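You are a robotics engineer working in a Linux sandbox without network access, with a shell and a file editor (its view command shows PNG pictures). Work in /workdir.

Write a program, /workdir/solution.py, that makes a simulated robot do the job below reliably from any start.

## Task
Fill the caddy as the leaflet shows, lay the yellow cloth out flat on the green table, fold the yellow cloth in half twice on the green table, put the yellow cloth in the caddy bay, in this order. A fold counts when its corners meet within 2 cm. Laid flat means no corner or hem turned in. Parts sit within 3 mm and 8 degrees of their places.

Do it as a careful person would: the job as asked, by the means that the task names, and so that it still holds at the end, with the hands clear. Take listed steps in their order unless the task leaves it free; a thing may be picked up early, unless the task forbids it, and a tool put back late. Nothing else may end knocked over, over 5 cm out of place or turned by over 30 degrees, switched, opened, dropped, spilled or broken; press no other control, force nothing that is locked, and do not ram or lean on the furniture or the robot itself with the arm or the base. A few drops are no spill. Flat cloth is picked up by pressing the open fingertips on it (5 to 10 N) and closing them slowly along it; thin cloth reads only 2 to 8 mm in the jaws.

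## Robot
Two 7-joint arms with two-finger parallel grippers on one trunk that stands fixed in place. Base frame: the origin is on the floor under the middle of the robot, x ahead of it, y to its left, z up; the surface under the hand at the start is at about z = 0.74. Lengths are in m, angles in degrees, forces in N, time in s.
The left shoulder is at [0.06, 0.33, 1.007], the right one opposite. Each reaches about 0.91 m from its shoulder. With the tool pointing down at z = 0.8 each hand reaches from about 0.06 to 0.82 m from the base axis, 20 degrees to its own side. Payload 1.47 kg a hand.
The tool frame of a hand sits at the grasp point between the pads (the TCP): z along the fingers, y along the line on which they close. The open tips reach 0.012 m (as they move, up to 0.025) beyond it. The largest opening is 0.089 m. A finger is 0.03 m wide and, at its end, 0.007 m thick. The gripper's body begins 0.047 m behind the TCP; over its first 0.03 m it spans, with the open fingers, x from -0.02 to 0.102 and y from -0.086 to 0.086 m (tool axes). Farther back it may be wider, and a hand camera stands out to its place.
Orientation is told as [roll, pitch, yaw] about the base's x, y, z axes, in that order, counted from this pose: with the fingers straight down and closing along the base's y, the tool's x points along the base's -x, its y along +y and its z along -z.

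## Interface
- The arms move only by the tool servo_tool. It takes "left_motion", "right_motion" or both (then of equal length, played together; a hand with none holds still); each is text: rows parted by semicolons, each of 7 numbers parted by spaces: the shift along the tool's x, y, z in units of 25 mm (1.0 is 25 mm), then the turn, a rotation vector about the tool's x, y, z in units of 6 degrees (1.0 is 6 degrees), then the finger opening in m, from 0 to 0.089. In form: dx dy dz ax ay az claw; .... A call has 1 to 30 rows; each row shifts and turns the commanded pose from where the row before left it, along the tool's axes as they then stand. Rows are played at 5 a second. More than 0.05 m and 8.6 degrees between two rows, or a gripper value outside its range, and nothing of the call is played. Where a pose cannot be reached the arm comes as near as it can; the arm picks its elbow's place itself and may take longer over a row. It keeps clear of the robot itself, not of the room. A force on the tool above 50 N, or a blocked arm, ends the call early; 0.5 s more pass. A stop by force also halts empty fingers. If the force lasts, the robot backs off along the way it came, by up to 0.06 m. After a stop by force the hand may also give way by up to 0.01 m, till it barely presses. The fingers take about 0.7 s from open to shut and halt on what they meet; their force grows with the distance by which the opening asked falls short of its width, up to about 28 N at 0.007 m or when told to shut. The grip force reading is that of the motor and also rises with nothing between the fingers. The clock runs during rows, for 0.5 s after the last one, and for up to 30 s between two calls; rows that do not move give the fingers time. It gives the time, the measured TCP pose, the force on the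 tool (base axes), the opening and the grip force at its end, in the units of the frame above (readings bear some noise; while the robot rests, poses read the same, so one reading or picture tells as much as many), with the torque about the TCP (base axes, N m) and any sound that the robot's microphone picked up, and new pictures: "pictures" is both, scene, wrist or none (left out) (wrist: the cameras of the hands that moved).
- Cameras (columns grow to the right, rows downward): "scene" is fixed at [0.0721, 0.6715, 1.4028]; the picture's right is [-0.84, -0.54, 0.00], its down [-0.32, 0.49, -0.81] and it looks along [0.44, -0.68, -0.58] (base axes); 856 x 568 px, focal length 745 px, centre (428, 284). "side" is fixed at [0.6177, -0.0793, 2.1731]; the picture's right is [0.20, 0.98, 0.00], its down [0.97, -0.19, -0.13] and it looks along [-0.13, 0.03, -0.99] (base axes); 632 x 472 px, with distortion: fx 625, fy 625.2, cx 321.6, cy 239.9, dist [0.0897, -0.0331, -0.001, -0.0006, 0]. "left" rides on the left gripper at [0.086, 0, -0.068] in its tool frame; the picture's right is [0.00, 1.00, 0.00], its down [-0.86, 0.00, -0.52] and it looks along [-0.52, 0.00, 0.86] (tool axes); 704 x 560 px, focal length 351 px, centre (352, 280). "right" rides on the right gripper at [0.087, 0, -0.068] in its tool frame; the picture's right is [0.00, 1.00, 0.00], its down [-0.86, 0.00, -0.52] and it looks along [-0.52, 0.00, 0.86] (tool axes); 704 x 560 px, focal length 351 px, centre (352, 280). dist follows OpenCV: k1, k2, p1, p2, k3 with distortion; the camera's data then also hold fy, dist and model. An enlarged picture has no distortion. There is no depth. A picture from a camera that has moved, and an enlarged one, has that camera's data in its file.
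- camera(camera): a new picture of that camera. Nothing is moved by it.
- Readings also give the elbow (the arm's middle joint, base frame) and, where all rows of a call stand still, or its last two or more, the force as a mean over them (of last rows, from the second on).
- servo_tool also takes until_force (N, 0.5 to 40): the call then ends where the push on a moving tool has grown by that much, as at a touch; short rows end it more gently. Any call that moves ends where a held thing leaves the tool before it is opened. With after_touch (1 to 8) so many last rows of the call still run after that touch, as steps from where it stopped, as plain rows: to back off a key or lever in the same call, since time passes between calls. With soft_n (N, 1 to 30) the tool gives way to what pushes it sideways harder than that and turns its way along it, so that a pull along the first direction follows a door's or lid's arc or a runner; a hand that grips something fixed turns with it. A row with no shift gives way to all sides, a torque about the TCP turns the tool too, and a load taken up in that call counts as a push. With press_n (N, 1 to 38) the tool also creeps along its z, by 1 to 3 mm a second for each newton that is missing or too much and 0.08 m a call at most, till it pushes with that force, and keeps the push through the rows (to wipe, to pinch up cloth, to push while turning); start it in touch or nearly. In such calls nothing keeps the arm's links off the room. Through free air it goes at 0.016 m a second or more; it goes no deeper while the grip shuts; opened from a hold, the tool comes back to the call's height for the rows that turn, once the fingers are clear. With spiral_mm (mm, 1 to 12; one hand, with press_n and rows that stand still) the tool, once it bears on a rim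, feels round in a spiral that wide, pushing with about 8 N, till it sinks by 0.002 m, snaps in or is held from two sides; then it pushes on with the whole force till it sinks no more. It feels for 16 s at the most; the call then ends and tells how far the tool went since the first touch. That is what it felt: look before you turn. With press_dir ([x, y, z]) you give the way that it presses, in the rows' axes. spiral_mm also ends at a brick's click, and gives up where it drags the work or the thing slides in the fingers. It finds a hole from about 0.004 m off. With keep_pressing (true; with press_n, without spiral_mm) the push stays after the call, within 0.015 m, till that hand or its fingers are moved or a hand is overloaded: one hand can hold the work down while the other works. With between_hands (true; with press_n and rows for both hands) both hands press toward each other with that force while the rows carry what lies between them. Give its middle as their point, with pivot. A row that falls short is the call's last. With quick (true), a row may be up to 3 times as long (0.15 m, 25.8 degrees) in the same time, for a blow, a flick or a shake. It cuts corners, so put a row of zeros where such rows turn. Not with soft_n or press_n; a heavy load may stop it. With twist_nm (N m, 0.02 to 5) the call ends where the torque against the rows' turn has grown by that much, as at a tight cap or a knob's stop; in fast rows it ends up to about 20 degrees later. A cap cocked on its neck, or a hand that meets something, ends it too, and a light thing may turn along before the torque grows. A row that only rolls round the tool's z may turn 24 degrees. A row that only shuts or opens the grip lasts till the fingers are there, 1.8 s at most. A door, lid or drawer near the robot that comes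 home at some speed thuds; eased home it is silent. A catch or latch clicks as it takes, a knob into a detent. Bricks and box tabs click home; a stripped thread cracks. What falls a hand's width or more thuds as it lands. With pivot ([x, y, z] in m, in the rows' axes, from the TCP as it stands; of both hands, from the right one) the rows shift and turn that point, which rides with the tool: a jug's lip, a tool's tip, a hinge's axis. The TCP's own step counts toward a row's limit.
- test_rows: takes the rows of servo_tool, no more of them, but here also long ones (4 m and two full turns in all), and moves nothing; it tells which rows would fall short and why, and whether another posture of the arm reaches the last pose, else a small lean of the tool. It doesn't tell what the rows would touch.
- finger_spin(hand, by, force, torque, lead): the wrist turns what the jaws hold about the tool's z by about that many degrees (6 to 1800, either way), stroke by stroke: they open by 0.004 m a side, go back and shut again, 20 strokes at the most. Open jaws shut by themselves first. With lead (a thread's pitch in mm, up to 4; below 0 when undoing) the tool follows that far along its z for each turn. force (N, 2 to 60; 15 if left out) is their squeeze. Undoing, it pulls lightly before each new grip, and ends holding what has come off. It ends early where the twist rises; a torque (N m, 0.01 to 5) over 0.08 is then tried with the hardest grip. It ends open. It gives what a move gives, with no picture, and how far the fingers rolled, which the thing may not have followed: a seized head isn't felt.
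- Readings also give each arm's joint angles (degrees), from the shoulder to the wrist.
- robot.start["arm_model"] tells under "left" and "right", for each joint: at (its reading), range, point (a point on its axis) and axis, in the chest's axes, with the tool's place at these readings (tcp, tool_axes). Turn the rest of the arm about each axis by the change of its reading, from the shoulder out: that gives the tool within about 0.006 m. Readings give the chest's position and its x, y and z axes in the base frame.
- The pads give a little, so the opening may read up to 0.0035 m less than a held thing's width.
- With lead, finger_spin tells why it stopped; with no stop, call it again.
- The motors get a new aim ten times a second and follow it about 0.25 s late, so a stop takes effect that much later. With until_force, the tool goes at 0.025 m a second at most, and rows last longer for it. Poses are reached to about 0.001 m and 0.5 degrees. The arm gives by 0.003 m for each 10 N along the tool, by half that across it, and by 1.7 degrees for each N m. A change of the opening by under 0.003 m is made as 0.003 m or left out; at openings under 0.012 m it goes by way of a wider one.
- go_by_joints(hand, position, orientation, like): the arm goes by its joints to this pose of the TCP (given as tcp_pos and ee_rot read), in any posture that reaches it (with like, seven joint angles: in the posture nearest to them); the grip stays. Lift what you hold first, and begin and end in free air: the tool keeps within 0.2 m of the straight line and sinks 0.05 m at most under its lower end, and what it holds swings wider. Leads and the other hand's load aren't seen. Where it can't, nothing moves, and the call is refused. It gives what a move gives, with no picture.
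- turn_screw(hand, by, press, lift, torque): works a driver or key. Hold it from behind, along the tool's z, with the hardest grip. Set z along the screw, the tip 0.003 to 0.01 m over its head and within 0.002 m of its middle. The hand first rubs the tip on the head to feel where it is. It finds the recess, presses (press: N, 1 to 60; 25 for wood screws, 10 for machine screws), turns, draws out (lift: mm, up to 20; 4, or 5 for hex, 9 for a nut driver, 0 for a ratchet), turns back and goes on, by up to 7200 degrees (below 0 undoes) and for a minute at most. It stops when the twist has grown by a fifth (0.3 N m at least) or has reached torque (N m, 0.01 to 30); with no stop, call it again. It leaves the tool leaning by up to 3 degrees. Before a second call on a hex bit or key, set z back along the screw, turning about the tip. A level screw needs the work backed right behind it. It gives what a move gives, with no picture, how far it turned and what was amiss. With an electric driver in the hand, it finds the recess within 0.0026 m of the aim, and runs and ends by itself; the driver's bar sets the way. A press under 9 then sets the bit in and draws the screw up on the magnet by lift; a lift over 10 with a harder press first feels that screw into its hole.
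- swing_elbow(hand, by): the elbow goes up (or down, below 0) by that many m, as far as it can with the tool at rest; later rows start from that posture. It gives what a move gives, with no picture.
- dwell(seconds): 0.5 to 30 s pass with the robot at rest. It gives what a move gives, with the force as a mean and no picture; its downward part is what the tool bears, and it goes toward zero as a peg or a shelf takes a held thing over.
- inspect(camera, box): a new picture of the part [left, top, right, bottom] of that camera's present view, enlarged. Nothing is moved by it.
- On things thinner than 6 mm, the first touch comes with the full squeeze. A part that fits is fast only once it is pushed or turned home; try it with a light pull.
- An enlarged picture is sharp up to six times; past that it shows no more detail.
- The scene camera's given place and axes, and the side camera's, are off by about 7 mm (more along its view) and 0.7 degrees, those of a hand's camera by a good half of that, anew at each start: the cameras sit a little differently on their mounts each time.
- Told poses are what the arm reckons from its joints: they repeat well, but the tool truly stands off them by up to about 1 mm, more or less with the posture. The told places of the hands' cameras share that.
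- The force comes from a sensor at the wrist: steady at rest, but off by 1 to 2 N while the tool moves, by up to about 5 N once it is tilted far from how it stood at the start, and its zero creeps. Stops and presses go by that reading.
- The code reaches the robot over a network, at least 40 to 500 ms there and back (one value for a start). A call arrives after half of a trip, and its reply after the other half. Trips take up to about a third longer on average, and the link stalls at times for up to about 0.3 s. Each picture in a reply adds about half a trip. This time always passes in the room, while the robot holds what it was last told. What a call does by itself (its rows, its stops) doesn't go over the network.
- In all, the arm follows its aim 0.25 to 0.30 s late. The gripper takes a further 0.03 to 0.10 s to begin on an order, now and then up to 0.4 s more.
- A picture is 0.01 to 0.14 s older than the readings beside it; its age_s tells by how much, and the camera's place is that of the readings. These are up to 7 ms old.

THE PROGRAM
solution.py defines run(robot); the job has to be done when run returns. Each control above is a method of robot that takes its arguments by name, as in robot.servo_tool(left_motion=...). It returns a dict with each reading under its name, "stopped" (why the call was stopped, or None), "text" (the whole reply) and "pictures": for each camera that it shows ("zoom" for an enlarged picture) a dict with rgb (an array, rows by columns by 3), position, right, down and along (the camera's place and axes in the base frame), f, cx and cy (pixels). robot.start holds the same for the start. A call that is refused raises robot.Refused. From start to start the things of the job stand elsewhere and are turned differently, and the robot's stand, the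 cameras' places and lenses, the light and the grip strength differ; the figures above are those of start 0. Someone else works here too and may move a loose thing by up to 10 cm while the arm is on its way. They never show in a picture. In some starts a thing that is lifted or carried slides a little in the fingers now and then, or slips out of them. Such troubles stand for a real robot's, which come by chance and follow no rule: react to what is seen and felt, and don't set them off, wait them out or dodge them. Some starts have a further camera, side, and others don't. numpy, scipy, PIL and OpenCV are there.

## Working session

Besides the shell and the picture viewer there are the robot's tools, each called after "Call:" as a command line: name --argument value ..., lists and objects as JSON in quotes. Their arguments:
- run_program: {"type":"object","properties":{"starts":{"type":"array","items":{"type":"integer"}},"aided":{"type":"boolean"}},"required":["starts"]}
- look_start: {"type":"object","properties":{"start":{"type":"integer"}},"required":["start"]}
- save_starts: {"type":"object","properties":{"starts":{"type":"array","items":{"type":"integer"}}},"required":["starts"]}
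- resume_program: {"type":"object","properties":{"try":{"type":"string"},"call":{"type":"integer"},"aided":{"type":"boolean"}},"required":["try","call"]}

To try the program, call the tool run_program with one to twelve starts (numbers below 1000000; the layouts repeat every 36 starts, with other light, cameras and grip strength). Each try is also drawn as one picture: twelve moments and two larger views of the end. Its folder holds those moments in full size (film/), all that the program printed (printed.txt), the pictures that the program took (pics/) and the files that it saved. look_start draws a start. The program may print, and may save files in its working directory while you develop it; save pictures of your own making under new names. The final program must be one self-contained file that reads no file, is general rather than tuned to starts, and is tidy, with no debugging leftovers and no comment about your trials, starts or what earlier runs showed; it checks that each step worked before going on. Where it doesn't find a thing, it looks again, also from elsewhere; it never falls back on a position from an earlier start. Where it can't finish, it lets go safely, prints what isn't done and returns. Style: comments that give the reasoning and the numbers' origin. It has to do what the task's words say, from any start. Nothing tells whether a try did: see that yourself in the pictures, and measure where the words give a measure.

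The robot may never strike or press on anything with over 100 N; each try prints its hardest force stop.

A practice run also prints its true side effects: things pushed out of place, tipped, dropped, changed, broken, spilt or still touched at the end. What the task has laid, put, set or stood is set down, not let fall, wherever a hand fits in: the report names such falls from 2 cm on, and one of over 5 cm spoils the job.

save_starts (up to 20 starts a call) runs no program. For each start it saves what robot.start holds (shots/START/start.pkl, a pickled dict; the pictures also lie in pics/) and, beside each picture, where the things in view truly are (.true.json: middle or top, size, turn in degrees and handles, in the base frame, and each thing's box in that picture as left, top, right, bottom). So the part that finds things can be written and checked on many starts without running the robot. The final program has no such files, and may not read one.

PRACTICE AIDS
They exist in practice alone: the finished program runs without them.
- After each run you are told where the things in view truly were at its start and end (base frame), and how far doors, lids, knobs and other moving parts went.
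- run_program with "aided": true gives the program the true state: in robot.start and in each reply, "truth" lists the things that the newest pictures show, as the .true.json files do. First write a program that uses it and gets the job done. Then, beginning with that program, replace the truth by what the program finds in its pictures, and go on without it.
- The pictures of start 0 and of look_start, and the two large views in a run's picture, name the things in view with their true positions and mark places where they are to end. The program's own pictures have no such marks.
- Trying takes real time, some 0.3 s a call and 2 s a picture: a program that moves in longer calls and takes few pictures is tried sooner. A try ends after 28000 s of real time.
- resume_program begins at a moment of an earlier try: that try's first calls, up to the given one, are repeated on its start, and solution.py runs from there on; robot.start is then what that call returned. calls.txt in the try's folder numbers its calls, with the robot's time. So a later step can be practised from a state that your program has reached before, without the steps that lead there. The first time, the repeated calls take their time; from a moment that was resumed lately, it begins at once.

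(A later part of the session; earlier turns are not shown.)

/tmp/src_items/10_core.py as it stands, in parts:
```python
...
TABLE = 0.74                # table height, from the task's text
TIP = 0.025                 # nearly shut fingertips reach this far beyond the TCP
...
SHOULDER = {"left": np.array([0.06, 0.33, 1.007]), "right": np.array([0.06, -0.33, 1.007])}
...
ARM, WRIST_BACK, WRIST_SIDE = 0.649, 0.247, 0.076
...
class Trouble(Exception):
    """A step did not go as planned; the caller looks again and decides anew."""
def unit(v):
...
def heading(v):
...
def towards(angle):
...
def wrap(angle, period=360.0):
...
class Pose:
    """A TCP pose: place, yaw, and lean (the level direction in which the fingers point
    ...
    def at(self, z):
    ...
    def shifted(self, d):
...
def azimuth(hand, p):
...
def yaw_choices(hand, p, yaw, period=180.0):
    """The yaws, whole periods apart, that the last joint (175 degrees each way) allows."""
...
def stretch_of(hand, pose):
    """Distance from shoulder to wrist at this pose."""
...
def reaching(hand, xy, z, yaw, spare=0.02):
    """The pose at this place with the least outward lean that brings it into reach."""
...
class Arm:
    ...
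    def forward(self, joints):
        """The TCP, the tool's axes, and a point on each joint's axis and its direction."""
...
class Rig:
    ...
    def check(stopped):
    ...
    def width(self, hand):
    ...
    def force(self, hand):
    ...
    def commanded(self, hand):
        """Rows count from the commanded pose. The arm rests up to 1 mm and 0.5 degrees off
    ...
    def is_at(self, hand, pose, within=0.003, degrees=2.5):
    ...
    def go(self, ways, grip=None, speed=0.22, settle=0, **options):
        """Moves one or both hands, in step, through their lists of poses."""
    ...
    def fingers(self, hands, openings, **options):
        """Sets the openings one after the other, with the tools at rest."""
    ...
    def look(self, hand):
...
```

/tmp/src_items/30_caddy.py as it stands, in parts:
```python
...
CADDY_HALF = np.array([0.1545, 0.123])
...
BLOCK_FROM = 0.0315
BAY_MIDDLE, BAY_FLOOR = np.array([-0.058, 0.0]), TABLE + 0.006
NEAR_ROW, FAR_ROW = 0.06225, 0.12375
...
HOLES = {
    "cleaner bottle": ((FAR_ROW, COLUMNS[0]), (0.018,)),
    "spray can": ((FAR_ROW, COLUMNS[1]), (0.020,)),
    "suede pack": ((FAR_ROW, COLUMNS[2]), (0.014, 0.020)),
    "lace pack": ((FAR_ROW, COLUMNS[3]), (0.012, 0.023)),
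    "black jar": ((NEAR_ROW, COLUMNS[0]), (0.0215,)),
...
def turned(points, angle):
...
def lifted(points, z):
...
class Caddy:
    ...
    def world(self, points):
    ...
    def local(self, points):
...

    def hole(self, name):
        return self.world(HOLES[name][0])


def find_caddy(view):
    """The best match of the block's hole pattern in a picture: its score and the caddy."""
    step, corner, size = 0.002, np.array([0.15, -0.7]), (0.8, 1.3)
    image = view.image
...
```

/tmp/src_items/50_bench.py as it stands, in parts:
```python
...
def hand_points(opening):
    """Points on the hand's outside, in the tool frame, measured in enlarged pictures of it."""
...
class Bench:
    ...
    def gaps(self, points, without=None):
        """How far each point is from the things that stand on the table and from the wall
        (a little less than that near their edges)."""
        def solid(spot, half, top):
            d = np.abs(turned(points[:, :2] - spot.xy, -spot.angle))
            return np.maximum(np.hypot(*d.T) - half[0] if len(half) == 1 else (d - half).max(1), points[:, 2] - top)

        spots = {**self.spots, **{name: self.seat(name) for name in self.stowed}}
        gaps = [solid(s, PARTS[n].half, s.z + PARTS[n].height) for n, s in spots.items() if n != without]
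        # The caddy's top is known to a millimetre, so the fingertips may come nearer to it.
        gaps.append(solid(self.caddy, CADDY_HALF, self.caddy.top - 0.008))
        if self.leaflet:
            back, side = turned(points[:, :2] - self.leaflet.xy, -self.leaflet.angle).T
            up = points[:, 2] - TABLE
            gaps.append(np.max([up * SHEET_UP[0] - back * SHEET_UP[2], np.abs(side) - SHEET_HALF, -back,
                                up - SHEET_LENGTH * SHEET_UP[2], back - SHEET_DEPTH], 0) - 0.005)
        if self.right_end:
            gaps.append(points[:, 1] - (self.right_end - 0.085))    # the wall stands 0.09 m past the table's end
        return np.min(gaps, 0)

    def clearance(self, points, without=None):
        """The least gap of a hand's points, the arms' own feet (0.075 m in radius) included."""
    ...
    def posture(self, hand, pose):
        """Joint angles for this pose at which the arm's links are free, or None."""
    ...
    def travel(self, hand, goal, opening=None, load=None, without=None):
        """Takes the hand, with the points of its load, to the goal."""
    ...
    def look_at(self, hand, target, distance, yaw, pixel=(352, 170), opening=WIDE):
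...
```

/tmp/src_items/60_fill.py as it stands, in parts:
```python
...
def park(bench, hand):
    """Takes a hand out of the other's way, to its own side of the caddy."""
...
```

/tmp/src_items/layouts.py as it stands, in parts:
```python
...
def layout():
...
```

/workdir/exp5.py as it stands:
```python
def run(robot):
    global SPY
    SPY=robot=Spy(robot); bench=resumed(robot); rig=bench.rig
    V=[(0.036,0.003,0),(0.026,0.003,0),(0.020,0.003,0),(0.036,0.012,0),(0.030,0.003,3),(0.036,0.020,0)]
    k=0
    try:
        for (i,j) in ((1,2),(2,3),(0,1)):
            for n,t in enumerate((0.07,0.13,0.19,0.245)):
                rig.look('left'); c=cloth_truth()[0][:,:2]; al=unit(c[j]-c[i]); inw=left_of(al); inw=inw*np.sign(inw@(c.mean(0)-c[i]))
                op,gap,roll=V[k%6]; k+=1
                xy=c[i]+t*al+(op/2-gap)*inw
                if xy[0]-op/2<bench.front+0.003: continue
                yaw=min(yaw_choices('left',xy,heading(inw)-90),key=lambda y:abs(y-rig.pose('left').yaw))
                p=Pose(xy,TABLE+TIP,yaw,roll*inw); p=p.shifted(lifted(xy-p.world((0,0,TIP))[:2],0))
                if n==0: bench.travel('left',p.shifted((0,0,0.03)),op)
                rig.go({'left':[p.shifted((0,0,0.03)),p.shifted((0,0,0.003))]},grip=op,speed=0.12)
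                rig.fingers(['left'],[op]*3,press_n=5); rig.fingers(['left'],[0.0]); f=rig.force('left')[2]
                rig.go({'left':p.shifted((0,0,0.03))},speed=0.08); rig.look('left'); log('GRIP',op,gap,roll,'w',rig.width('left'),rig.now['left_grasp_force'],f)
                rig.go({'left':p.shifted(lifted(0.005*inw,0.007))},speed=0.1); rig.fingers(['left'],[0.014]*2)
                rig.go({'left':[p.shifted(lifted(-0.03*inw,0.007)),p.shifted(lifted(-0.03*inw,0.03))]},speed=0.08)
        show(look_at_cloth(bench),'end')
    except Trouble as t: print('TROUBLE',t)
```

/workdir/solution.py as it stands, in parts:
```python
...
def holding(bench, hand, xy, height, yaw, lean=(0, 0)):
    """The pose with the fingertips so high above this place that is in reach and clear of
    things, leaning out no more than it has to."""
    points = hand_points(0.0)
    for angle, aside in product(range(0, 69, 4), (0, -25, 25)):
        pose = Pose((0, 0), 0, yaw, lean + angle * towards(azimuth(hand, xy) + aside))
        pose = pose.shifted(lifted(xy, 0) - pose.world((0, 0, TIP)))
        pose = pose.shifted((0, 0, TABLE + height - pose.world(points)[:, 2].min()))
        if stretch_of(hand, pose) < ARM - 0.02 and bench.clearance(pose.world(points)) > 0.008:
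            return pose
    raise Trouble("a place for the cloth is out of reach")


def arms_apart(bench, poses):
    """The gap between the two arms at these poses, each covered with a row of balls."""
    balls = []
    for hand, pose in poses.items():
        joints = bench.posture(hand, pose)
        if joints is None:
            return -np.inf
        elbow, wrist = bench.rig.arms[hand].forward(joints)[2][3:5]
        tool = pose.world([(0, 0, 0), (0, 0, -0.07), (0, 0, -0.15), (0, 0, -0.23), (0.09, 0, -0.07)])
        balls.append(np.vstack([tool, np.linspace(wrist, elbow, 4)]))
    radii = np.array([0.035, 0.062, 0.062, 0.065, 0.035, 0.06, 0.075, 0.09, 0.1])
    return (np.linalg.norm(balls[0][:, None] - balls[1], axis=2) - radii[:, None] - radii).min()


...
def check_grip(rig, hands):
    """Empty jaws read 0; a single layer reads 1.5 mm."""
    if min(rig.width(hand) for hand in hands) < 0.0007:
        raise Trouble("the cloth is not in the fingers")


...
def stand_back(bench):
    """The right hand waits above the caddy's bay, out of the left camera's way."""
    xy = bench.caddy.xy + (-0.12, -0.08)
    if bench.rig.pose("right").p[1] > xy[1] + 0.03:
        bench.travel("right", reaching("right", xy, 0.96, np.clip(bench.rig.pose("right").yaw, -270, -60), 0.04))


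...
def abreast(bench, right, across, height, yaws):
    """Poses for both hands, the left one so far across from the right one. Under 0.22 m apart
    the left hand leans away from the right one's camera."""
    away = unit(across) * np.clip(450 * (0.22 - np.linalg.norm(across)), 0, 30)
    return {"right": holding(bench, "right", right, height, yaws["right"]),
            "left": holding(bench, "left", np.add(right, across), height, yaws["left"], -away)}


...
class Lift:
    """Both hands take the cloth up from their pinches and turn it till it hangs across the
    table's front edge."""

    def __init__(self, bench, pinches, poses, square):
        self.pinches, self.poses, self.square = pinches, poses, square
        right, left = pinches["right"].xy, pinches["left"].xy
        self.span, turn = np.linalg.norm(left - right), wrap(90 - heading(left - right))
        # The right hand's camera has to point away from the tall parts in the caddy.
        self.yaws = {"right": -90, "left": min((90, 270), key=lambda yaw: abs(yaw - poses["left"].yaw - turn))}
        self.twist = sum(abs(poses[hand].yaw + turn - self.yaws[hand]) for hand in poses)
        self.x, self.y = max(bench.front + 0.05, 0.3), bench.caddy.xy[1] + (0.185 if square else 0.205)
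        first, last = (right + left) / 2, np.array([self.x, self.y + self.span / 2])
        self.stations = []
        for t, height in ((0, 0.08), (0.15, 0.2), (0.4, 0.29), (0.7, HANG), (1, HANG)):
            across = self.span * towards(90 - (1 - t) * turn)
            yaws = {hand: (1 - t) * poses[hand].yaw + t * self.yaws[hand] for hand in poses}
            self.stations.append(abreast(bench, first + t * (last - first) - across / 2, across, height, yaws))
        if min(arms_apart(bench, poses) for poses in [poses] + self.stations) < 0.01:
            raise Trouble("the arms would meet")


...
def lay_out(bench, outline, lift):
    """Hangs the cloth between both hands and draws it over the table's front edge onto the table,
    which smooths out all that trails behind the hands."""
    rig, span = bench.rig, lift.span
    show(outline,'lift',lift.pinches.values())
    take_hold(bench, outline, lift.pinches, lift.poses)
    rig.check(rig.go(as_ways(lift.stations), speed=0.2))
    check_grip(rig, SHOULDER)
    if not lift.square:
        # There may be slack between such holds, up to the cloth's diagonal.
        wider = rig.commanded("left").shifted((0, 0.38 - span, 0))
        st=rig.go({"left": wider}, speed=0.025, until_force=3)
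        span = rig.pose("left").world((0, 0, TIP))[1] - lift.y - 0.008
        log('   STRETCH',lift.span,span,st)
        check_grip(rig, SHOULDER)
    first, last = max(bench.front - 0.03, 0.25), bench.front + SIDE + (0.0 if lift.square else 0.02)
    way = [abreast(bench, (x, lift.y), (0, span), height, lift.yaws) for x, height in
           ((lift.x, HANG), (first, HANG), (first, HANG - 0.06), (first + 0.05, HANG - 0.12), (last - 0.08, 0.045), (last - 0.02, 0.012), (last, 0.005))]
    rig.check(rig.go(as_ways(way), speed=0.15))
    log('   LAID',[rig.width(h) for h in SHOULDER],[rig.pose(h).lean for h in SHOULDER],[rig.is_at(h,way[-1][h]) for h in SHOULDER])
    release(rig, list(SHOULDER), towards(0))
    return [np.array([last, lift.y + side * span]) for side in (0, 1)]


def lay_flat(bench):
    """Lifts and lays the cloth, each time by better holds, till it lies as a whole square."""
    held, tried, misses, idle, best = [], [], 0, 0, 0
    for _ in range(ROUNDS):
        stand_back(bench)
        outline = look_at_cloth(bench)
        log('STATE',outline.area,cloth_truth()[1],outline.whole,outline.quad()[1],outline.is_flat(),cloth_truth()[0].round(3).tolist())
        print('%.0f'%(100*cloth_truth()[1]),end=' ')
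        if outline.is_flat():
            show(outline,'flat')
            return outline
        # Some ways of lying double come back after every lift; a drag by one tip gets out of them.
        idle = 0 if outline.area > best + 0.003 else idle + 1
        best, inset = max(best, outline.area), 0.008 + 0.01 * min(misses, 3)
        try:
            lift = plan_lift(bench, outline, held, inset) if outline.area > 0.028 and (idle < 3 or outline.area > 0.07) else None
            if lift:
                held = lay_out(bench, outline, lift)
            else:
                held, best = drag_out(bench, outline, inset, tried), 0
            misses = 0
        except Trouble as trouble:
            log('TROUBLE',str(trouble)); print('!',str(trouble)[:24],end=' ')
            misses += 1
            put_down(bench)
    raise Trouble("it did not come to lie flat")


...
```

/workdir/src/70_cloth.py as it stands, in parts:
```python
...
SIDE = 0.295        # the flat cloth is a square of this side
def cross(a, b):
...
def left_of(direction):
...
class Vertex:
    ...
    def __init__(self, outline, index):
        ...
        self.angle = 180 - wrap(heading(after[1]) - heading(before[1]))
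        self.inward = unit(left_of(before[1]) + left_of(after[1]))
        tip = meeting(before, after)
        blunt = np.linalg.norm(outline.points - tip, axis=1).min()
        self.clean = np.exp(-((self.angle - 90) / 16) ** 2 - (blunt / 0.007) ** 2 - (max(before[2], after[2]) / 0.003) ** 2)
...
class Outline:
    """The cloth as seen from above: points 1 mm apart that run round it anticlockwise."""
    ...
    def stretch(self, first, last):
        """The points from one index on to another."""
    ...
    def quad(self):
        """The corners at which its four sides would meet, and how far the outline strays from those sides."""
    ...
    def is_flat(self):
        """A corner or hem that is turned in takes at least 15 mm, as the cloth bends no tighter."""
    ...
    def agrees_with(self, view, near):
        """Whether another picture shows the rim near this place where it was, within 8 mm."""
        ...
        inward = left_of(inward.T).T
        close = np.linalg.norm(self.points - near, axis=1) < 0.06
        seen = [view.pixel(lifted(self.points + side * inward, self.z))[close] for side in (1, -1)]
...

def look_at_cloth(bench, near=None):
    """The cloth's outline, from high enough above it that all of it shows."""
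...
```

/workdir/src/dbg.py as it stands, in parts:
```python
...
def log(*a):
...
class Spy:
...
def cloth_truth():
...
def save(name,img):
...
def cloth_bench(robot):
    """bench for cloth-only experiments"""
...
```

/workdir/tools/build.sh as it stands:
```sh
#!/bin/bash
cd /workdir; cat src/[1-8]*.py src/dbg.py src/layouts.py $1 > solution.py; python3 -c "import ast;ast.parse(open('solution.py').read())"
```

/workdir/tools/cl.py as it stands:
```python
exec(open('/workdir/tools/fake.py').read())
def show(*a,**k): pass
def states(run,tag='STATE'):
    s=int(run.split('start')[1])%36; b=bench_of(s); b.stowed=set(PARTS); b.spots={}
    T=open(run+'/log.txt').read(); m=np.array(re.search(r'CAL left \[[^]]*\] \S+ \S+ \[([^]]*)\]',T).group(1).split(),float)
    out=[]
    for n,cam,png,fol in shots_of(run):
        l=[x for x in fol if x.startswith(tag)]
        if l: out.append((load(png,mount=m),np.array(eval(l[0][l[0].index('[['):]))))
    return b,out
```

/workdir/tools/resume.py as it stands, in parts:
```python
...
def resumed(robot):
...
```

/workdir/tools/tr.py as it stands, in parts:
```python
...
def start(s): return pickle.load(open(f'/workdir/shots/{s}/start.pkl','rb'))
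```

```bash
cd /workdir && cp -r src /tmp/src_v1 && python3 - <<'E'
import re
p='src/70_cloth.py'; s=open(p).read()
s=s.replace('''        self.inward = unit(left_of(before[1]) + left_of(after[1]))
''','''        self.inward = unit(left_of(before[1]) + left_of(after[1]))
        self.legs = [(-before[1], left_of(before[1])), (after[1], left_of(after[1]))]   # along each, and inward from it
''')
s=s[:s.index('def look_at_cloth')]+'''def look_at_cloth(bench, near=None, distance=0.48, z=TABLE + 0.002):
    """The cloth's outline, from high enough above it that all of it shows."""
    outline = None
    home = np.array([bench.front + 0.18, bench.caddy.xy[1] + 0.35])
    target = home if near is None else near
    for distance, elsewhere in ((distance, (0, 0)), (0.52, (0.2, 0)), (0.56, (0, 0.25)), (0.56, (0, -0.3)), (0.5, (0, 0))):
        try:
            outline = Outline(bench.look_at("left", lifted(target, TABLE), distance, 180, (352, 185)), bench, z)
            if outline.whole:
                break
            target = outline.middle
        except Trouble:
            target = home + elsewhere
    if outline is None:
        raise Trouble("the cloth was not found")
    return outline
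'''
open(p,'w').write(s)
p='src/30_caddy.py'; s=open(p).read()
s=s.replace("BAY_MIDDLE, BAY_FLOOR = np.array([-0.058, 0.0]), TABLE + 0.006","BAY_MIDDLE, BAY_HALF, BAY_FLOOR = np.array([-0.058, 0.0]), np.array([0.09, 0.116]), TABLE + 0.006")
s=s.replace('''    def hole(self, name):
        return self.world(HOLES[name][0])
''','''    def hole(self, name):
        return self.world(HOLES[name][0])

    def in_bay(self, points):
        """How far inside the bay's walls these points lie."""
        return (BAY_HALF - np.abs(self.local(points) - BAY_MIDDLE)).min(-1)
''')
open(p,'w').write(s)
p='src/50_bench.py'; s=open(p).read()
s=s.replace("gaps.append(solid(self.caddy, CADDY_HALF, self.caddy.top - 0.008))","gaps.append(np.maximum(solid(self.caddy, CADDY_HALF, self.caddy.top - 0.008), self.caddy.in_bay(points)))")
open(p,'w').write(s)
E
cat > src/80_handle.py <<'E'


# ---------------------------------------------------------------- holding the cloth

HANG = 0.33         # fingertips this high above the table let the cloth hang free from two corners


def holding(bench, hand, xy, height, yaw, lean=(0, 0)):
    """The pose with the fingertips so high above this place that is in reach and clear of
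    things, leaning out no more than it has to."""
    points = hand_points(0.0)
    for angle, aside in product(range(0, 69, 4), (0, -25, 25)):
        pose = Pose((0, 0), 0, yaw, lean + angle * towards(azimuth(hand, xy) + aside))
        pose = pose.shifted(lifted(xy, 0) - pose.world((0, 0, TIP)))
        pose = pose.shifted((0, 0, TABLE + height - pose.world(points)[:, 2].min()))
        if stretch_of(hand, pose) < ARM - 0.02 and bench.clearance(pose.world(points)) > 0.008:
            return pose
    raise Trouble("a place for the cloth is out of reach")


def arms_apart(bench, poses):
    """The gap between the two arms at these poses, each covered with a row of balls."""
    balls = []
    for hand, pose in poses.items():
        joints = bench.posture(hand, pose)
        if joints is None:
            return -np.inf
        elbow, wrist = bench.rig.arms[hand].forward(joints)[2][3:5]
        tool = pose.world([(0, 0, 0), (0, 0, -0.07), (0, 0, -0.15), (0, 0, -0.23), (0.09, 0, -0.07)])
        balls.append(np.vstack([tool, np.linspace(wrist, elbow, 4)]))
    radii = np.array([0.035, 0.062, 0.062, 0.065, 0.035, 0.06, 0.075, 0.09, 0.1])
    return (np.linalg.norm(balls[0][:, None] - balls[1], axis=2) - radii[:, None] - radii).min()


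def as_ways(stations):
    return {hand: [poses[hand] for poses in stations] for hand in stations[0]}


class Pinch:
    """Where the fingers gather the cloth, the direction in which they close (into the cloth, if
    it is at the rim), and the opening from which they start."""

    def __init__(self, xy, across, opening):
        self.xy, self.across, self.opening = np.array(xy, float), unit(across), opening

    @classmethod
    def at_hem(cls, xy, inward, opening=0.026):
        """With the outer finger just off the hem. The hem then stands up between the pads as a
        single flap, which leaves no crease and nothing that could get tucked in."""
        return cls(xy + (opening / 2 - 0.003) * inward, inward, opening)

    @classmethod
    def choices(cls, vertex, along):
        """The pinches at a vertex, those that close most squarely to this direction first. Where
        the cloth is rolled or lies in layers, it slides under a finger that stands beside it, so
        both fingers go on it."""
        if vertex.clean > 0.4:
            pinches = [cls.at_hem(vertex.xy + 0.018 * leg, inward) for leg, inward in vertex.legs]
            return sorted(pinches, key=lambda pinch: abs(pinch.across @ along))
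        turns = [0] + sorted((40, -40), key=lambda turn: abs(turned(vertex.inward, turn) @ along))
        return [cls(vertex.xy + 0.028 * vertex.inward, turned(vertex.inward, turn), 0.04) for turn in turns]

    def poses(self, bench, hand):
        """The poses for it, each with its slant. A hand may slant about the line of the jaws
        alone, since both fingertips have to bear on the table; they then do so with a corner."""
        if self.xy[0] - abs(self.across[0]) * self.opening / 2 < bench.front + 0.004:
            return []
        floor = BAY_FLOOR if bench.caddy.in_bay(self.xy) > 0 else TABLE
        points, found = hand_points(self.opening), []
        for yaw, slant in product(yaw_choices(hand, self.xy, heading(self.across) - 90), (0, 9, -9, 18, -18, 27, -27, 36, -36)):
            pose = Pose((0, 0), 0, yaw, slant * towards(yaw))
            pose = pose.shifted(lifted(self.xy, 0) - pose.world((np.clip(slant / 2500, -0.01, 0.01), 0, TIP)))
            pose = pose.shifted((0, 0, floor - pose.world(points)[:, 2].min()))
            if stretch_of(hand, pose.shifted((0, 0, 0.07))) < ARM - 0.012 and bench.clearance(pose.world(points)) > 0.006:
                found.append((abs(slant), pose))
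        return found

    def pose(self, bench, hand, yaw):
        """The most upright pose for it near this yaw."""
        for _, pose in sorted(self.poses(bench, hand), key=lambda option: option[0] + 0.1 * abs(option[1].yaw - yaw)):
            if bench.posture(hand, pose) is not None:
                return pose
        raise Trouble("the cloth is out of reach")


def has_cloth(rig, hand):
    """Empty jaws read 0; a single layer reads 1.5 mm."""
    return rig.asked[hand] == 0 and rig.width(hand) > 0.0007


def check_grip(rig, hands):
    if not all(has_cloth(rig, hand) for hand in hands):
        raise Trouble("the cloth is not in the fingers")


def hover(bench, pinches, poses):
    for hand in sorted(poses):
        bench.travel(hand, poses[hand].shifted((0, 0, 0.06)), pinches[hand].opening)


def gather(rig, poses, openings):
    """Presses the open fingertips on the cloth, shuts them and lifts them a little. The push stays
    when its call ends, so two hands can pin the cloth before either draws at it."""
    for hand, pose in poses.items():
        rig.go({hand: pose.shifted((0, 0, 0.018))}, grip=openings[hand], speed=0.1, until_force=None) if False else None
    rig.check(rig.go({hand: pose.shifted((0, 0, 0.02)) for hand, pose in poses.items()}, speed=0.1))
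    for hand, pose in poses.items():
        rig.go({hand: pose.shifted((0, 0, 0.001))}, grip=openings[hand], speed=0.025, until_force=5)
        rig.fingers([hand], [openings[hand]] * 3, press_n=6, press_dir=[float(v) for v in pose.axes.T @ (0, 0, -1)])
    rig.fingers(list(poses), [0.0])
    log('   SHUT',[(h,rig.width(h),rig.now[h+'_grasp_force'],rig.force(h)[2]) for h in poses]) #D
    rig.go({hand: rig.pose(hand).shifted((0, 0, 0.022)) for hand in poses}, speed=0.05)
    rig.aim.update({hand: None for hand in poses})


def take_hold(bench, pinches, poses, deeper=0.012):
    """Pinches the cloth from above; a hand that comes up empty tries again, farther in."""
    rig, empty = bench.rig, poses
    gather(rig, poses, {hand: pinch.opening for hand, pinch in pinches.items()})
    log('   GRIP',[(h,rig.width(h),rig.now[h+'_grasp_force'],pinches[h].opening,round(np.linalg.norm(poses[h].lean))) for h in poses]) #D
    for _ in range(2):
        empty = {hand: pose.shifted(lifted(deeper * pinches[hand].across, 0)) for hand, pose in empty.items() if not has_cloth(rig, hand)}
        if empty and min(bench.clearance(pose.world(hand_points(0.04))) for pose in empty.values()) > 0.002:
            rig.fingers(list(empty), [0.04] * 2)
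            gather(rig, empty, dict.fromkeys(empty, 0.04))
            log('   REGRIP',[(h,rig.width(h),rig.now[h+'_grasp_force']) for h in empty]) #D
    check_grip(rig, poses)


def release(rig, hands, outward, sweep=0.035):
    """The gathered cloth stands up between the fingers; the inner one strokes it flat on its way out."""
    rig.fingers(hands, [0.014] * 3)
    rig.go({hand: rig.commanded(hand).shifted(lifted(sweep * outward, 0)) for hand in hands}, grip=0.024, speed=0.06)
    rig.go({hand: rig.commanded(hand).shifted((0, 0, 0.05)) for hand in hands}, speed=0.12)


def stand_back(bench):
    """The right hand waits above the caddy's bay, out of the left camera's way."""
    xy = bench.caddy.xy + (-0.12, -0.08)
    if bench.rig.pose("right").p[1] > xy[1] + 0.03:
        bench.travel("right", reaching("right", xy, 0.96, np.clip(bench.rig.pose("right").yaw, -270, -60), 0.04))


def trail(bench, hand):
    """Lets the cloth hang from one hand and lays it out towards the caddy, so that the held point
    comes to lie where the right hand reaches it. Gives that place."""
    rig, end = bench.rig, np.array([bench.front + 0.17, bench.caddy.xy[1] + 0.2])
    # By one corner it hangs 0.38 m long. The last 0.08 m drag it, which unrolls a tucked-in tip.
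    course = ((0.46, 0.42), (0.45, 0.39), (0.33, 0.31), (0.16, 0.14), (0.03, 0.03), (0, 0.008))
    yaw, now = 180 if hand == "left" else -180, rig.pose(hand)
    for share in (1, 0.7, 0.4, 0.1):
        try:
            up = holding(bench, hand, np.maximum(now.p[:2], (bench.front + 0.06, -1)), max(0.25, now.p[2] - TABLE - TIP), now.yaw)
            way = [up] + [holding(bench, hand, end + (0, share * behind), height, yaw) for behind, height in course]
        except Trouble:
            continue
        rig.check(rig.go({hand: way}, speed=0.2))
        release(rig, [hand], towards(-90))
        return end
    raise Trouble("there is no room to lay the cloth")


def put_down(bench):
    """After a mishap: lays down what either hand still holds, and lets go."""
    rig = bench.rig
    hands = [hand for hand in SHOULDER if has_cloth(rig, hand)]
    if hands and rig.pose(hands[0]).p[2] > TABLE + 0.08:
        try:
            if hands[0] == "left":
                rig.fingers(["right"], [0.03] * 2)
                stand_back(bench)
            else:
                park(bench, "left")
            trail(bench, hands[0])
        except Trouble:
            pass
    for hand in SHOULDER:
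        if has_cloth(rig, hand):
            rig.go({hand: rig.pose(hand).at(TABLE + TIP + 0.01)}, speed=0.025, until_force=4)
            rig.fingers([hand], [0.03] * 3)
            rig.go({hand: rig.pose(hand).shifted((0, 0, 0.06))})


# ---------------------------------------------------------------- laying it flat

def rate_corners(outline, held):
    """Rates from 0 to 1 how surely each vertex is a true corner: by its look, by the rating that
    it had when it was last held, and by having hung lowest, which only a corner can do."""
    for vertex in outline.vertices:
        vertex.corner = vertex.clean
    for xy, corner in held:
        vertex = min(outline.vertices, key=lambda v: np.linalg.norm(v.xy - xy) + 3e-4 * v.angle)
        if np.linalg.norm(vertex.xy - xy) < 0.07:
            vertex.corner = max(vertex.corner, 0.7 * corner)
    if held:
        vertex = max(outline.vertices, key=lambda v: min(np.linalg.norm(v.xy - xy) for xy, _ in held))
        vertex.corner = 0.5 + 0.5 * vertex.corner


def drag_out(bench, outline, tried):
    """Lifts the cloth by its most promising tip and lays it out from there."""
    def promise(vertex):
        again = sum(np.linalg.norm(vertex.xy - xy) < 0.03 for xy in tried)
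        return np.linalg.norm(vertex.xy - outline.points.mean(0)) + 0.06 * vertex.corner - 3e-4 * vertex.angle - 0.02 * again

    for vertex in sorted(outline.vertices, key=promise, reverse=True):
        for pinch in Pinch.choices(vertex, left_of(vertex.inward)):
            try:
                poses = {"left": pinch.pose(bench, "left", 180)}
            except Trouble:
                continue
            tried.append(vertex.xy)
            show(outline,'drag',[pinch]) #D
            hover(bench, {"left": pinch}, poses)
            take_hold(bench, {"left": pinch}, poses)
            return [(trail(bench, "left"), vertex.corner)]
    raise Trouble("the cloth is out of reach")


def abreast(bench, right, across, height, yaws, leans=None):
    """Poses for both hands, the left one so far across from the right one. Under 0.22 m apart
    the left hand leans away from the right one's camera."""
    leans = leans or dict.fromkeys(SHOULDER, np.zeros(2))
    away = unit(across) * np.clip(450 * (0.22 - np.linalg.norm(across)), 0, 30)
    return {"right": holding(bench, "right", right, height, yaws["right"], leans["right"]),
            "left": holding(bench, "left", np.add(right, across), height, yaws["left"], leans["left"] - away)}


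def lane(bench, corner):
    """Where the right hand lays the cloth: its y, and the x at which it ends. Unless that hand
    holds a corner, up to 0.08 m of cloth spread beyond it, towards the caddy."""
    def cost(option):
        aside, ahead = option
        try:
            lean = holding(bench, "right", (bench.front + ahead, bench.caddy.xy[1] + aside), 0.005, -90).lean
        except Trouble:
            return np.inf
        # The leaflet must leave room for both hands' last stroke.
        stroke = [Pose((bench.front + ahead + 0.035, bench.caddy.xy[1] + aside + y), TABLE + TIP, -90) for y in np.arange(0.03, 0.39, 0.07)]
        cramped = min(bench.clearance(pose.world(hand_points(0.024))) for pose in stroke) < 0.012
        return 0.003 * max(np.linalg.norm(lean) - 24, 0) + cramped - ahead - 0.6 * aside

    aside, ahead = min(product((0.185,) if corner > 0.6 else (0.2, 0.23, 0.26), (0.28, 0.3, 0.315, 0.33)), key=cost)
    return bench.caddy.xy[1] + aside, bench.front + ahead


class Lift:
    """Both hands take the cloth up from their pinches and turn it till it hangs across the
    table's front edge."""

    def __init__(self, pinches, poses, ends):
        self.pinches, self.poses, self.ends = pinches, poses, ends
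        self.across = pinches["left"].xy - pinches["right"].xy
        self.span, self.turn = np.linalg.norm(self.across), wrap(90 - heading(self.across))
        # The right hand's camera has to point away from the tall parts in the caddy.
        self.yaws = {"right": -90, "left": min((90, 270), key=lambda yaw: abs(yaw - poses["left"].yaw - self.turn))}
        self.twist = sum(abs(poses[hand].yaw + self.turn - self.yaws[hand]) for hand in poses)

    def stations(self, bench, y):
        first, last = self.pinches["right"].xy + self.across / 2, np.array([max(bench.front + 0.05, 0.3), y + self.span / 2])
        stations = []
        for t, height in ((0, 0.08), (0.15, 0.2), (0.4, 0.29), (0.7, HANG), (1, HANG)):
            across = turned(self.across, t * self.turn)
            yaws = {hand: (1 - t) * pose.yaw + t * self.yaws[hand] for hand, pose in self.poses.items()}
            leans = {hand: max(0, 1 - 1.5 * t) * pose.lean for hand, pose in self.poses.items()}
            stations.append(abreast(bench, first + t * (last - first) - across / 2, across, height, yaws, leans))
            if arms_apart(bench, stations[-1]) < 0.01:
                raise Trouble("the arms would meet")
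        return stations


def edges_of(outline):
    """The nearly straight pieces of the outline that are long enough to lift the cloth by, with
    their worth, the best first. A whole hem from corner to corner is worth most."""
    edges = []
    for a, b in product(outline.vertices, repeat=2):
        length = np.linalg.norm(b.xy - a.xy)
        if 0.19 < length < SIDE + 0.025:
            stray = np.abs(cross(unit(b.xy - a.xy), outline.stretch(a.index, b.index) - a.xy)).max()
            if stray < 0.04:
                whole = np.exp(-((length - SIDE) / 0.02) ** 2) * max(a.corner, b.corner)
                worth = sum(v.corner + 0.3 * (v.angle < 110) for v in (a, b)) + 0.4 * whole + min(length, SIDE) / 0.2 - stray / 0.03
                edges.append((worth, a, b))
    return sorted(edges, key=lambda edge: -edge[0])


def plan_lift(bench, a, b):
    """The handiest way to lift the cloth by these two vertices, with its stations and lane, or None."""
    lifts = []
    for right, left in ((a, b), (b, a)):
        if left.xy[1] - right.xy[1] > -0.07:
            # In degrees of the wrists' twist: a second choice of pinch costs 200, a degree of slant 6.
            holds = [[(200 * rank + 6 * slant, pinch, pose) for rank, pinch in enumerate(Pinch.choices(vertex, unit(b.xy - a.xy)))
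                      for slant, pose in pinch.poses(bench, hand)] for hand, vertex in (("right", right), ("left", left))]
            for r, l in product(*holds):
                lift = Lift({"right": r[1], "left": l[1]}, {"right": r[2], "left": l[2]}, {"right": right, "left": left})
                lifts.append((r[0] + l[0] + lift.twist, lift))
    for _, lift in sorted(lifts, key=lambda option: option[0])[:150]:
        if arms_apart(bench, lift.poses) > 0.01:
            y, last = lane(bench, lift.ends["right"].corner)
            try:
                return lift, lift.stations(bench, y), y, last
            except Trouble:
                continue
    return None


def lay_out(bench, lift, stations, y, last):
    """Hangs the cloth between both hands and draws it over the table's front edge onto the table,
    which smooths out all that trails behind the hands."""
    rig, span = bench.rig, lift.span
    hover(bench, lift.pinches, lift.poses)
    take_hold(bench, lift.pinches, lift.poses)
    rig.check(rig.go(as_ways(stations), speed=0.2))
    check_grip(rig, SHOULDER)
    right, left = lift.ends["right"], lift.ends["left"]
    if min(right.clean, left.clean) < 0.4 or np.linalg.norm(right.xy - left.xy) < SIDE - 0.015:
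        # There may be slack between such holds, up to the cloth's diagonal.
        rig.go({"left": rig.commanded("left").shifted((0, 0.38 - span, 0))}, speed=0.025, until_force=3)
        span = rig.pose("left").world((0, 0, TIP))[1] - y - 0.008
        log('   STRETCH',lift.span,span) #D
        check_grip(rig, SHOULDER)
    first = max(bench.front - 0.03, 0.25)
    course = ((first, HANG), (first, HANG - 0.06), (first + 0.05, HANG - 0.12), (last - 0.08, 0.045), (last - 0.02, 0.012), (last, 0.005))
    way = [abreast(bench, (x, y), (0, span), height, lift.yaws) for x, height in course]
    rig.check(rig.go(as_ways(way), speed=0.15))
    log('   LAID',[rig.width(h) for h in SHOULDER],[rig.pose(h).lean for h in SHOULDER],[rig.is_at(h,way[-1][h]) for h in SHOULDER],y-bench.caddy.xy[1],last-bench.front) #D
    release(rig, list(SHOULDER), towards(0))
    return [(np.array([last, y]), right.corner), (np.array([last, y + span]), left.corner)]


def lay_flat(bench, good_enough):
    """Lifts and lays the cloth, each time by better holds, till it lies as a whole square."""
    held, tried, idle, best = [], [], 0, 0
    for _ in range(ROUNDS):
        stand_back(bench)
        outline = look_at_cloth(bench)
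        log('STATE',outline.area,cloth_truth()[1],outline.whole,outline.quad()[1],outline.is_flat(),cloth_truth()[0].round(3).tolist()) #D
        print('%.0f'%(100*cloth_truth()[1]),end=' ') #D
        if outline.is_flat() and good_enough(outline):
            show(outline,'flat') #D
            return outline
        rate_corners(outline, held)
        # Some ways of lying double come back after every lift; a drag by one tip gets out of them.
        idle = 0 if outline.area > best + 0.003 else idle + 1
        best = max(best, outline.area)
        edges = edges_of(outline)[:6] if outline.area > 0.026 and (idle < 3 or outline.area > 0.07) else []
        try:
            plan = next(filter(None, (plan_lift(bench, a, b) for _, a, b in edges)), None)
            log('   EDGES',[('%.2f'%w,a.xy.round(2).tolist(),b.xy.round(2).tolist(),'*'*bool(plan and {a,b}==set(plan[0].ends.values()))) for w,a,b in edges]) #D
            if plan:
                show(outline,'lift',plan[0].pinches.values()) #D
                held = lay_out(bench, *plan)
            else:
                held, best = drag_out(bench, outline, tried), 0
        except Trouble as trouble:
            log('TROUBLE',str(trouble)); print('!',str(trouble)[:24],end=' ') #D
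            put_down(bench)
    raise Trouble("it did not come to lie flat")
E
python3 - <<'E'
p='/workdir/src/80_handle.py'; s=open(p).read()
s=s.replace('''    for hand, pose in poses.items():
        rig.go({hand: pose.shifted((0, 0, 0.018))}, grip=openings[hand], speed=0.1, until_force=None) if False else None
''','')
open(p,'w').write(s)
E
cat tools/seg.py | head -8
cat > /tmp/q.py <<'E'
exec(open('/workdir/tools/cl.py').read())
for s in (0,22,1,3,31,32,6,13,20):
    b,S=states(f'/workdir/runs/014_start{s}')
    for k,(v,c) in enumerate(S):
        o=Outline(v,b); rate_corners(o,[]); t=time.time(); r=[]
        for w,a,bb in edges_of(o)[:3]:
            p=plan_lift(b,a,bb); r.append('%.1f:%s'%(w,p and '%d/%d/%d'%(np.linalg.norm(p[0].poses['right'].lean),np.linalg.norm(p[0].poses['left'].lean),p[0].twist)))
        if r: print(s,k+1,b.caddy.xy.round(2),r,'%.1fs'%(time.time()-t))
E
python3 /tmp/q.py
```

```text
import sys,json,glob,time; sys.path.insert(0,'/workdir/tools')
for f in sorted(glob.glob('/workdir/src/[1-8]*.py')): exec(open(f).read())
from mont import mont
from tr import *
np.set_printoptions(precision=4,suppress=True,linewidth=170)
def load(png,**k):
    p=json.load(open(png[:-4]+'.json')); p['rgb']=cv2.imread(png)[...,::-1].copy(); return View(p,**k)
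TN={'black jar':'black cream jar','brown jar':'brown cream jar','red jar':'red cream jar','dauber':'round dauber','cleaner bottle':'small cleaner bottle','spray can':'proofing spray can','suede pack':'suede rubber pack','lace pack':'lace pack'}
0 3 [ 0.48 -0.06] ['1.8:9/0/70', '1.8:9/0/72', '1.6:27/0/73'] 0.3s
0 4 [ 0.48 -0.06] ['3.2:None', '2.4:27/9/24', '1.0:9/0/64'] 0.4s
0 5 [ 0.48 -0.06] ['3.0:27/26/51', '2.5:0/0/24', '2.3:18/0/103'] 1.3s
0 6 [ 0.48 -0.06] ['2.8:27/9/58', '2.1:None', '1.9:9/0/87'] 0.4s
22 1 [ 0.63 -0.31] ['0.1:None'] 4.1s
22 2 [ 0.63 -0.31] ['1.6:0/0/127', '1.4:0/0/129', '1.3:0/9/110'] 0.4s
22 3 [ 0.63 -0.31] ['1.6:0/9/135', '1.4:0/0/116', '1.4:0/9/134'] 0.6s
22 5 [ 0.63 -0.31] ['1.5:0/0/58', '1.3:0/0/41', '1.3:0/0/75'] 0.4s
22 6 [ 0.63 -0.31] ['3.8:None', '2.1:9/0/12', '1.7:18/0/21'] 0.2s
1 3 [0.43 0.09] ['1.8:None'] 0.0s
1 4 [0.43 0.09] ['1.7:None', '1.4:None', '1.4:None'] 0.1s
1 5 [0.43 0.09] ['1.9:None', '1.9:None', '1.4:None'] 0.1s
1 6 [0.43 0.09] ['2.5:None', '1.1:None', '0.9:None'] 0.1s
3 1 [0.53 0.04] ['0.6:None'] 0.0s
3 2 [0.53 0.04] ['2.8:None', '0.3:None'] 0.0s
3 3 [0.53 0.04] ['2.6:36/0/41', '0.3:None', '0.2:None'] 0.1s
3 4 [0.53 0.04] ['2.1:36/0/36', '0.8:None', '0.6:None'] 0.1s
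3 5 [0.53 0.04] ['2.2:None', '2.2:None', '1.7:None'] 0.1s
3 6 [0.53 0.04] ['1.7:None', '1.5:None', '1.4:None'] 0.1s
31 2 [ 0.63 -0.06] ['2.6:27/0/75', '2.4:27/0/74', '0.5:None'] 0.1s
31 3 [ 0.63 -0.06] ['2.4:27/0/72', '2.2:27/0/101', '1.4:None'] 0.1s
31 4 [ 0.63 -0.06] ['2.7:36/0/16', '2.6:36/0/135', '2.2:36/0/29'] 0.2s
31 5 [ 0.63 -0.06] ['3.5:36/0/8', '2.4:36/0/102', '1.6:36/0/40'] 0.3s
31 6 [ 0.63 -0.06] ['2.3:None', '2.1:None', '1.6:36/0/35'] 0.1s
32 1 [ 0.63 -0.01] ['0.9:27/0/150', '0.5:27/0/141'] 0.3s
32 2 [ 0.63 -0.01] ['2.7:None', '1.6:None', '1.6:None'] 0.1s
32 3 [ 0.63 -0.01] ['1.9:None', '1.6:None', '1.0:None'] 0.1s
32 4 [ 0.63 -0.01] ['2.9:None', '2.7:None', '1.5:None'] 0.0s
32 5 [ 0.63 -0.01] ['0.6:None', '0.5:None', '0.3:None'] 0.1s
32 6 [ 0.63 -0.01] ['2.3:None', '1.7:None', '1.4:None'] 0.1s
6 2 [ 0.53 -0.06] ['1.8:None', '1.3:None', '1.0:None'] 0.1s
6 3 [ 0.53 -0.06] ['1.3:9/0/55', '0.7:None', '0.4:None'] 0.1s
6 4 [ 0.53 -0.06] ['2.8:18/0/107', '2.7:18/0/51', '2.6:27/0/69'] 0.3s
6 5 [ 0.53 -0.06] ['2.8:36/0/93', '2.5:18/0/25', '2.4:0/0/58'] 2.9s
6 6 [ 0.53 -0.06] ['2.5:0/0/45', '2.4:18/9/50', '2.2:18/0/136'] 0.4s
13 2 [ 0.53 -0.01] ['2.3:None', '1.6:None', '1.4:36/0/75'] 0.1s
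13 3 [ 0.53 -0.01] ['2.8:27/9/22', '2.4:None', '1.5:27/0/91'] 0.4s
13 4 [ 0.53 -0.01] ['3.4:None', '2.5:None', '2.5:36/36/48'] 0.4s
13 5 [ 0.53 -0.01] ['3.9:None', '2.3:None', '2.2:None'] 0.7s
13 6 [ 0.53 -0.01] ['3.4:0/0/17', '2.2:None', '2.2:27/0/134'] 1.1s
20 2 [ 0.53 -0.16] ['2.1:27/0/111', '1.4:None', '1.4:27/0/99'] 3.9s
20 3 [ 0.53 -0.16] ['4.2:None', '2.7:18/9/60'] 0.1s
20 4 [ 0.53 -0.16] ['2.5:0/0/40', '2.1:26/0/61', '1.9:18/9/73'] 0.3s
20 5 [ 0.53 -0.16] ['3.4:0/0/1', '2.3:26/0/27', '1.9:36/0/120'] 0.8s
20 6 [ 0.53 -0.16] ['4.0:18/0/92', '3.4:0/0/51', '2.2:0/0/21'] 0.8s
```

```bash
cd /workdir && cat > src/85_fold.py <<'E'


# ---------------------------------------------------------------- folding it and putting it away

def corners_from(outline, direction):
    """The outline's four corners, anticlockwise; the first two end the side that faces this way."""
    corners = outline.quad()[0]
    return np.roll(corners, -np.argmax((corners + np.roll(corners, -1, 0)) @ direction), 0)


def reach_for(bench, outline, pinches, poses):
    """Takes hold of cloth that lies neatly, after a last look from just above it."""
    hover(bench, pinches, poses)
    if not outline.agrees_with(bench.rig.look("left"), pinches["left"].xy):
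        raise Trouble("the cloth is not where it was")
    take_hold(bench, pinches, poses, deeper=0.002)


class Fold:
    """The cloth is taken up along its middle line, so that both halves hang side by side with
    their corners together, and is then laid down with that line leading. The hands first go
    back by so much, and end so high that the layers fit under them."""

    def __init__(self, bench, pinches, yaws, direction, back, layers):
        self.pinches, self.direction = pinches, direction
        self.poses = {hand: pinch.pose(bench, hand, yaws[hand]) for hand, pinch in pinches.items()}
        # A half hangs 0.13 m below the fingertips. The last 0.03 m drag it straight.
        course = ((back, 0.1), (0, 0.15), (0.02, 0.13), (0.08, 0.085), (0.14, 0.03), (0.18, 0.002 + 0.003 * layers))
        self.way = [{hand: holding(bench, hand, pinches[hand].xy + (ahead - back) * direction, height, pose.yaw, pose.lean)
                     for hand, pose in self.poses.items()} for ahead, height in course]
        if len(pinches) == 2 and min(arms_apart(bench, poses) for poses in [self.poses] + self.way) < 0.01:
            raise Trouble("the arms would meet")

    def make(self, bench, outline):
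        """Gives the outline of the folded cloth."""
        rig = bench.rig
        show(outline,'fold',self.pinches.values()) #D
        reach_for(bench, outline, self.pinches, self.poses)
        rig.check(rig.go(as_ways(self.way[:2]), speed=0.1, settle=1))
        check_grip(rig, self.pinches)
        rig.check(rig.go(as_ways(self.way[2:]), speed=0.1, settle=1))
        end = np.mean([pose.world((0, 0, TIP))[:2] for pose in self.way[-1].values()], 0)
        release(rig, list(self.pinches), self.direction)
        stand_back(bench)
        return look_at_cloth(bench, end - 0.07 * self.direction, 0.4, TABLE + 0.005)


def first_fold(bench, outline):
    """Both hands take the middles of the side hems; the fold comes to lie towards the robot."""
    near_left, near_right, far_right, far_left = corners_from(outline, towards(180))
    right, left = (near_right + far_right) / 2, (near_left + far_left) / 2
    along = unit(left - right)
    pinches = {"right": Pinch(right + 0.02 * along, left_of(along), 0.036), "left": Pinch(left - 0.02 * along, left_of(along), 0.036)}
    return Fold(bench, pinches, {"right": -90, "left": 270}, left_of(along), 0.09, 2)


def second_fold(bench, outline):
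    """Two hands don't fit side by side on the strip, so the left one takes its very middle."""
    corners = corners_from(outline, towards(90))
    direction = unit(corners[0] + corners[1] - corners[2] - corners[3])
    return Fold(bench, {"left": Pinch(corners.mean(0), direction, 0.045)}, {"left": 180}, direction, 0.06, 4)


def can_fold(bench, outline):
    try:
        return bool(first_fold(bench, outline))
    except Trouble:
        return False


def into_bay(bench, outline):
    """Takes the folded cloth by its closed edge, which holds all four layers, and draws it over
    the caddy's wall into the bay, so that it trails flat behind the hand."""
    rig, caddy = bench.rig, bench.caddy
    a, b = corners_from(outline, towards(90))[:2]
    pinch = Pinch.at_hem((a + b) / 2, left_of(unit(b - a)), 0.04)
    pose = pinch.pose(bench, "left", 180)
    # The hand ends 0.056 m short of the far wall, which leaves room for its last stroke.
    course = ((0.2, 0.17), (0.15, 0.15), (0.06, 0.11), (-0.01, 0.07), (-0.045, 0.035), (-0.06, 0.02))
    way = [holding(bench, "left", caddy.world(BAY_MIDDLE + (0, y)), height, 180 + caddy.angle) for y, height in course]
    show(outline,'stow',[pinch]) #D
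    reach_for(bench, outline, {"left": pinch}, {"left": pose})
    rig.check(rig.go({"left": [holding(bench, "left", pinch.xy + 0.1 * pinch.across, 0.17, pose.yaw), way[0]]}, speed=0.1, settle=1))
    check_grip(rig, ["left"])
    rig.look('left'); log('  HANG',cloth_truth()[0].round(3).tolist()); save('hang',rig.robot.camera(camera='scene')['pictures']['scene']['rgb']) #D
    rig.check(rig.go({"left": way[1:]}, speed=0.1, settle=1))
    release(rig, ["left"], towards(caddy.angle - 90), 0.02)
    return look_at_cloth(bench, caddy.world(BAY_MIDDLE), 0.34, BAY_FLOOR + 0.005)
E
sed -i 's/close = np.linalg.norm(self.points - near, axis=1) < 0.06/close = np.linalg.norm(self.points - near, axis=1) < 0.1/' src/70_cloth.py
cat >> src/dbg.py <<'E'
def gaps(o,tag):
    q,st=o.quad(); c=cloth_truth()[0]; iu=np.triu_indices(4,1)
    d=np.linalg.norm(c[:,None]-c,axis=2)[iu]; d2=np.linalg.norm(c[:,None,:2]-c[:,:2],axis=2)[iu]; k=np.argsort(d); k=k[:2] if tag=='F1' else k[-1:]
    log('STATE',tag,o.area,st,o.whole,np.linalg.norm(q-np.roll(q,1,0),axis=1),'3d',d[k],'2d',d2[k],c.round(3).tolist()); print(tag,np.round(1000*d[k]),np.round(1000*d2[k]),end=' ')
E
cat > exp4.py <<'E'

ROUNDS=12
def run(robot):
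    global SPY,VAR
    SPY=robot=Spy(robot); VAR=layout()
    try:
        bench=cloth_bench(robot)
        o=lay_flat(bench,lambda o:can_fold(bench,o))
        o=first_fold(bench,o).make(bench,o); gaps(o,'F1')
        o=second_fold(bench,o).make(bench,o); gaps(o,'F2')
        park(bench,'right')
        o=into_bay(bench,o); gaps(o,'BAY'); show(o,'bay')
    except Trouble as t: print('TROUBLE',t); put_down(bench)
E
cat > exp5.py <<'E'

ROUNDS=12
def run(robot):
    global SPY
    SPY=robot=Spy(robot); bench=resumed(robot); rig=bench.rig
    try:
        o=lay_flat(bench,lambda o:can_fold(bench,o))
        o=first_fold(bench,o).make(bench,o); gaps(o,'F1')
        o=second_fold(bench,o).make(bench,o); gaps(o,'F2')
        park(bench,'right')
        o=into_bay(bench,o); gaps(o,'BAY'); show(o,'bay')
    except Trouble as t: print('TROUBLE',t); put_down(bench)
E
python3 tools/resume.py 014_start17 > /tmp/res.py; tools/build.sh "/tmp/res.py exp5.py"
```

```text
(no output)
```

Call:
resume_program --try "014_start17" --call 123 --aided true

```text
start 17: the program ran to its end; ended at 361 s after 58 calls; force stops 0; side effects: none; picture: runs/020_start17/film.png
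truly, at the start (base frame, m): black cream jar middle [0.503, -0.243, 0.765], turned -11.0 degrees; brown cream jar middle [0.422, -0.291, 0.765], turned -36.0 degrees; red cream jar middle [0.591, -0.249, 0.765], turned 25.0 degrees; round dauber middle [0.486, -0.324, 0.775], turned 177.0 degrees; small cleaner bottle middle [0.637, -0.339, 0.796], turned -95.0 degrees; proofing spray can middle [0.567, -0.323, 0.801], turned 97.0 degrees; suede rubber pack middle [0.602, -0.395, 0.77], turned 178.0 degrees; lace pack middle [0.335, -0.319, 0.776], turned 158.0 degrees; yellow cloth middle [0.557, 0.289, 0.76], its own corners [[0.64, 0.321, 0.749], [0.589, 0.251, 0.741], [0.604, 0.214, 0.764], [0.499, 0.407, 0.742]], 21% lying open; green table top [0.62, 0.08, 0.74], turned -90.0 degrees; caddy bay top [0.422, -0.06, 0.746], turned -90.0 degrees; wooden caddy middle [0.48, -0.06, 0.758], turned -90.0 degrees
truly, at the end (base frame, m): black cream jar middle [0.503, -0.243, 0.765], turned -11.0 degrees; brown cream jar middle [0.422, -0.291, 0.765], turned -36.0 degrees; red cream jar middle [0.591, -0.249, 0.765], turned 25.0 degrees; round dauber middle [0.486, -0.324, 0.775], turned 177.0 degrees; small cleaner bottle middle [0.637, -0.339, 0.796], turned -95.0 degrees; proofing spray can middle [0.567, -0.323, 0.801], turned 97.0 degrees; suede rubber pack middle [0.602, -0.395, 0.77], turned 178.0 degrees; lace pack middle [0.335, -0.319, 0.776], turned 158.0 degrees; yellow cloth middle [0.412, -0.026, 0.761], its own corners [[0.401, 0.064, 0.741], [0.391, 0.105, 0.769], [0.512, -0.057, 0.762], [0.498, -0.052, 0.747]], 31% lying open; green table top [0.62, 0.08, 0.74], turned -90.0 degrees; caddy bay top [0.422, -0.06, 0.746], turned -90.0 degrees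; wooden caddy middle [0.48, -0.06, 0.758], turned -90.0 degrees; leaflet middle [0.824, -0.139, 0.873], turned -86.0 degrees
99 F1 [11. 19.] [11.  5.] F2 [164.] [164.] BAY [202.] [202.]
```

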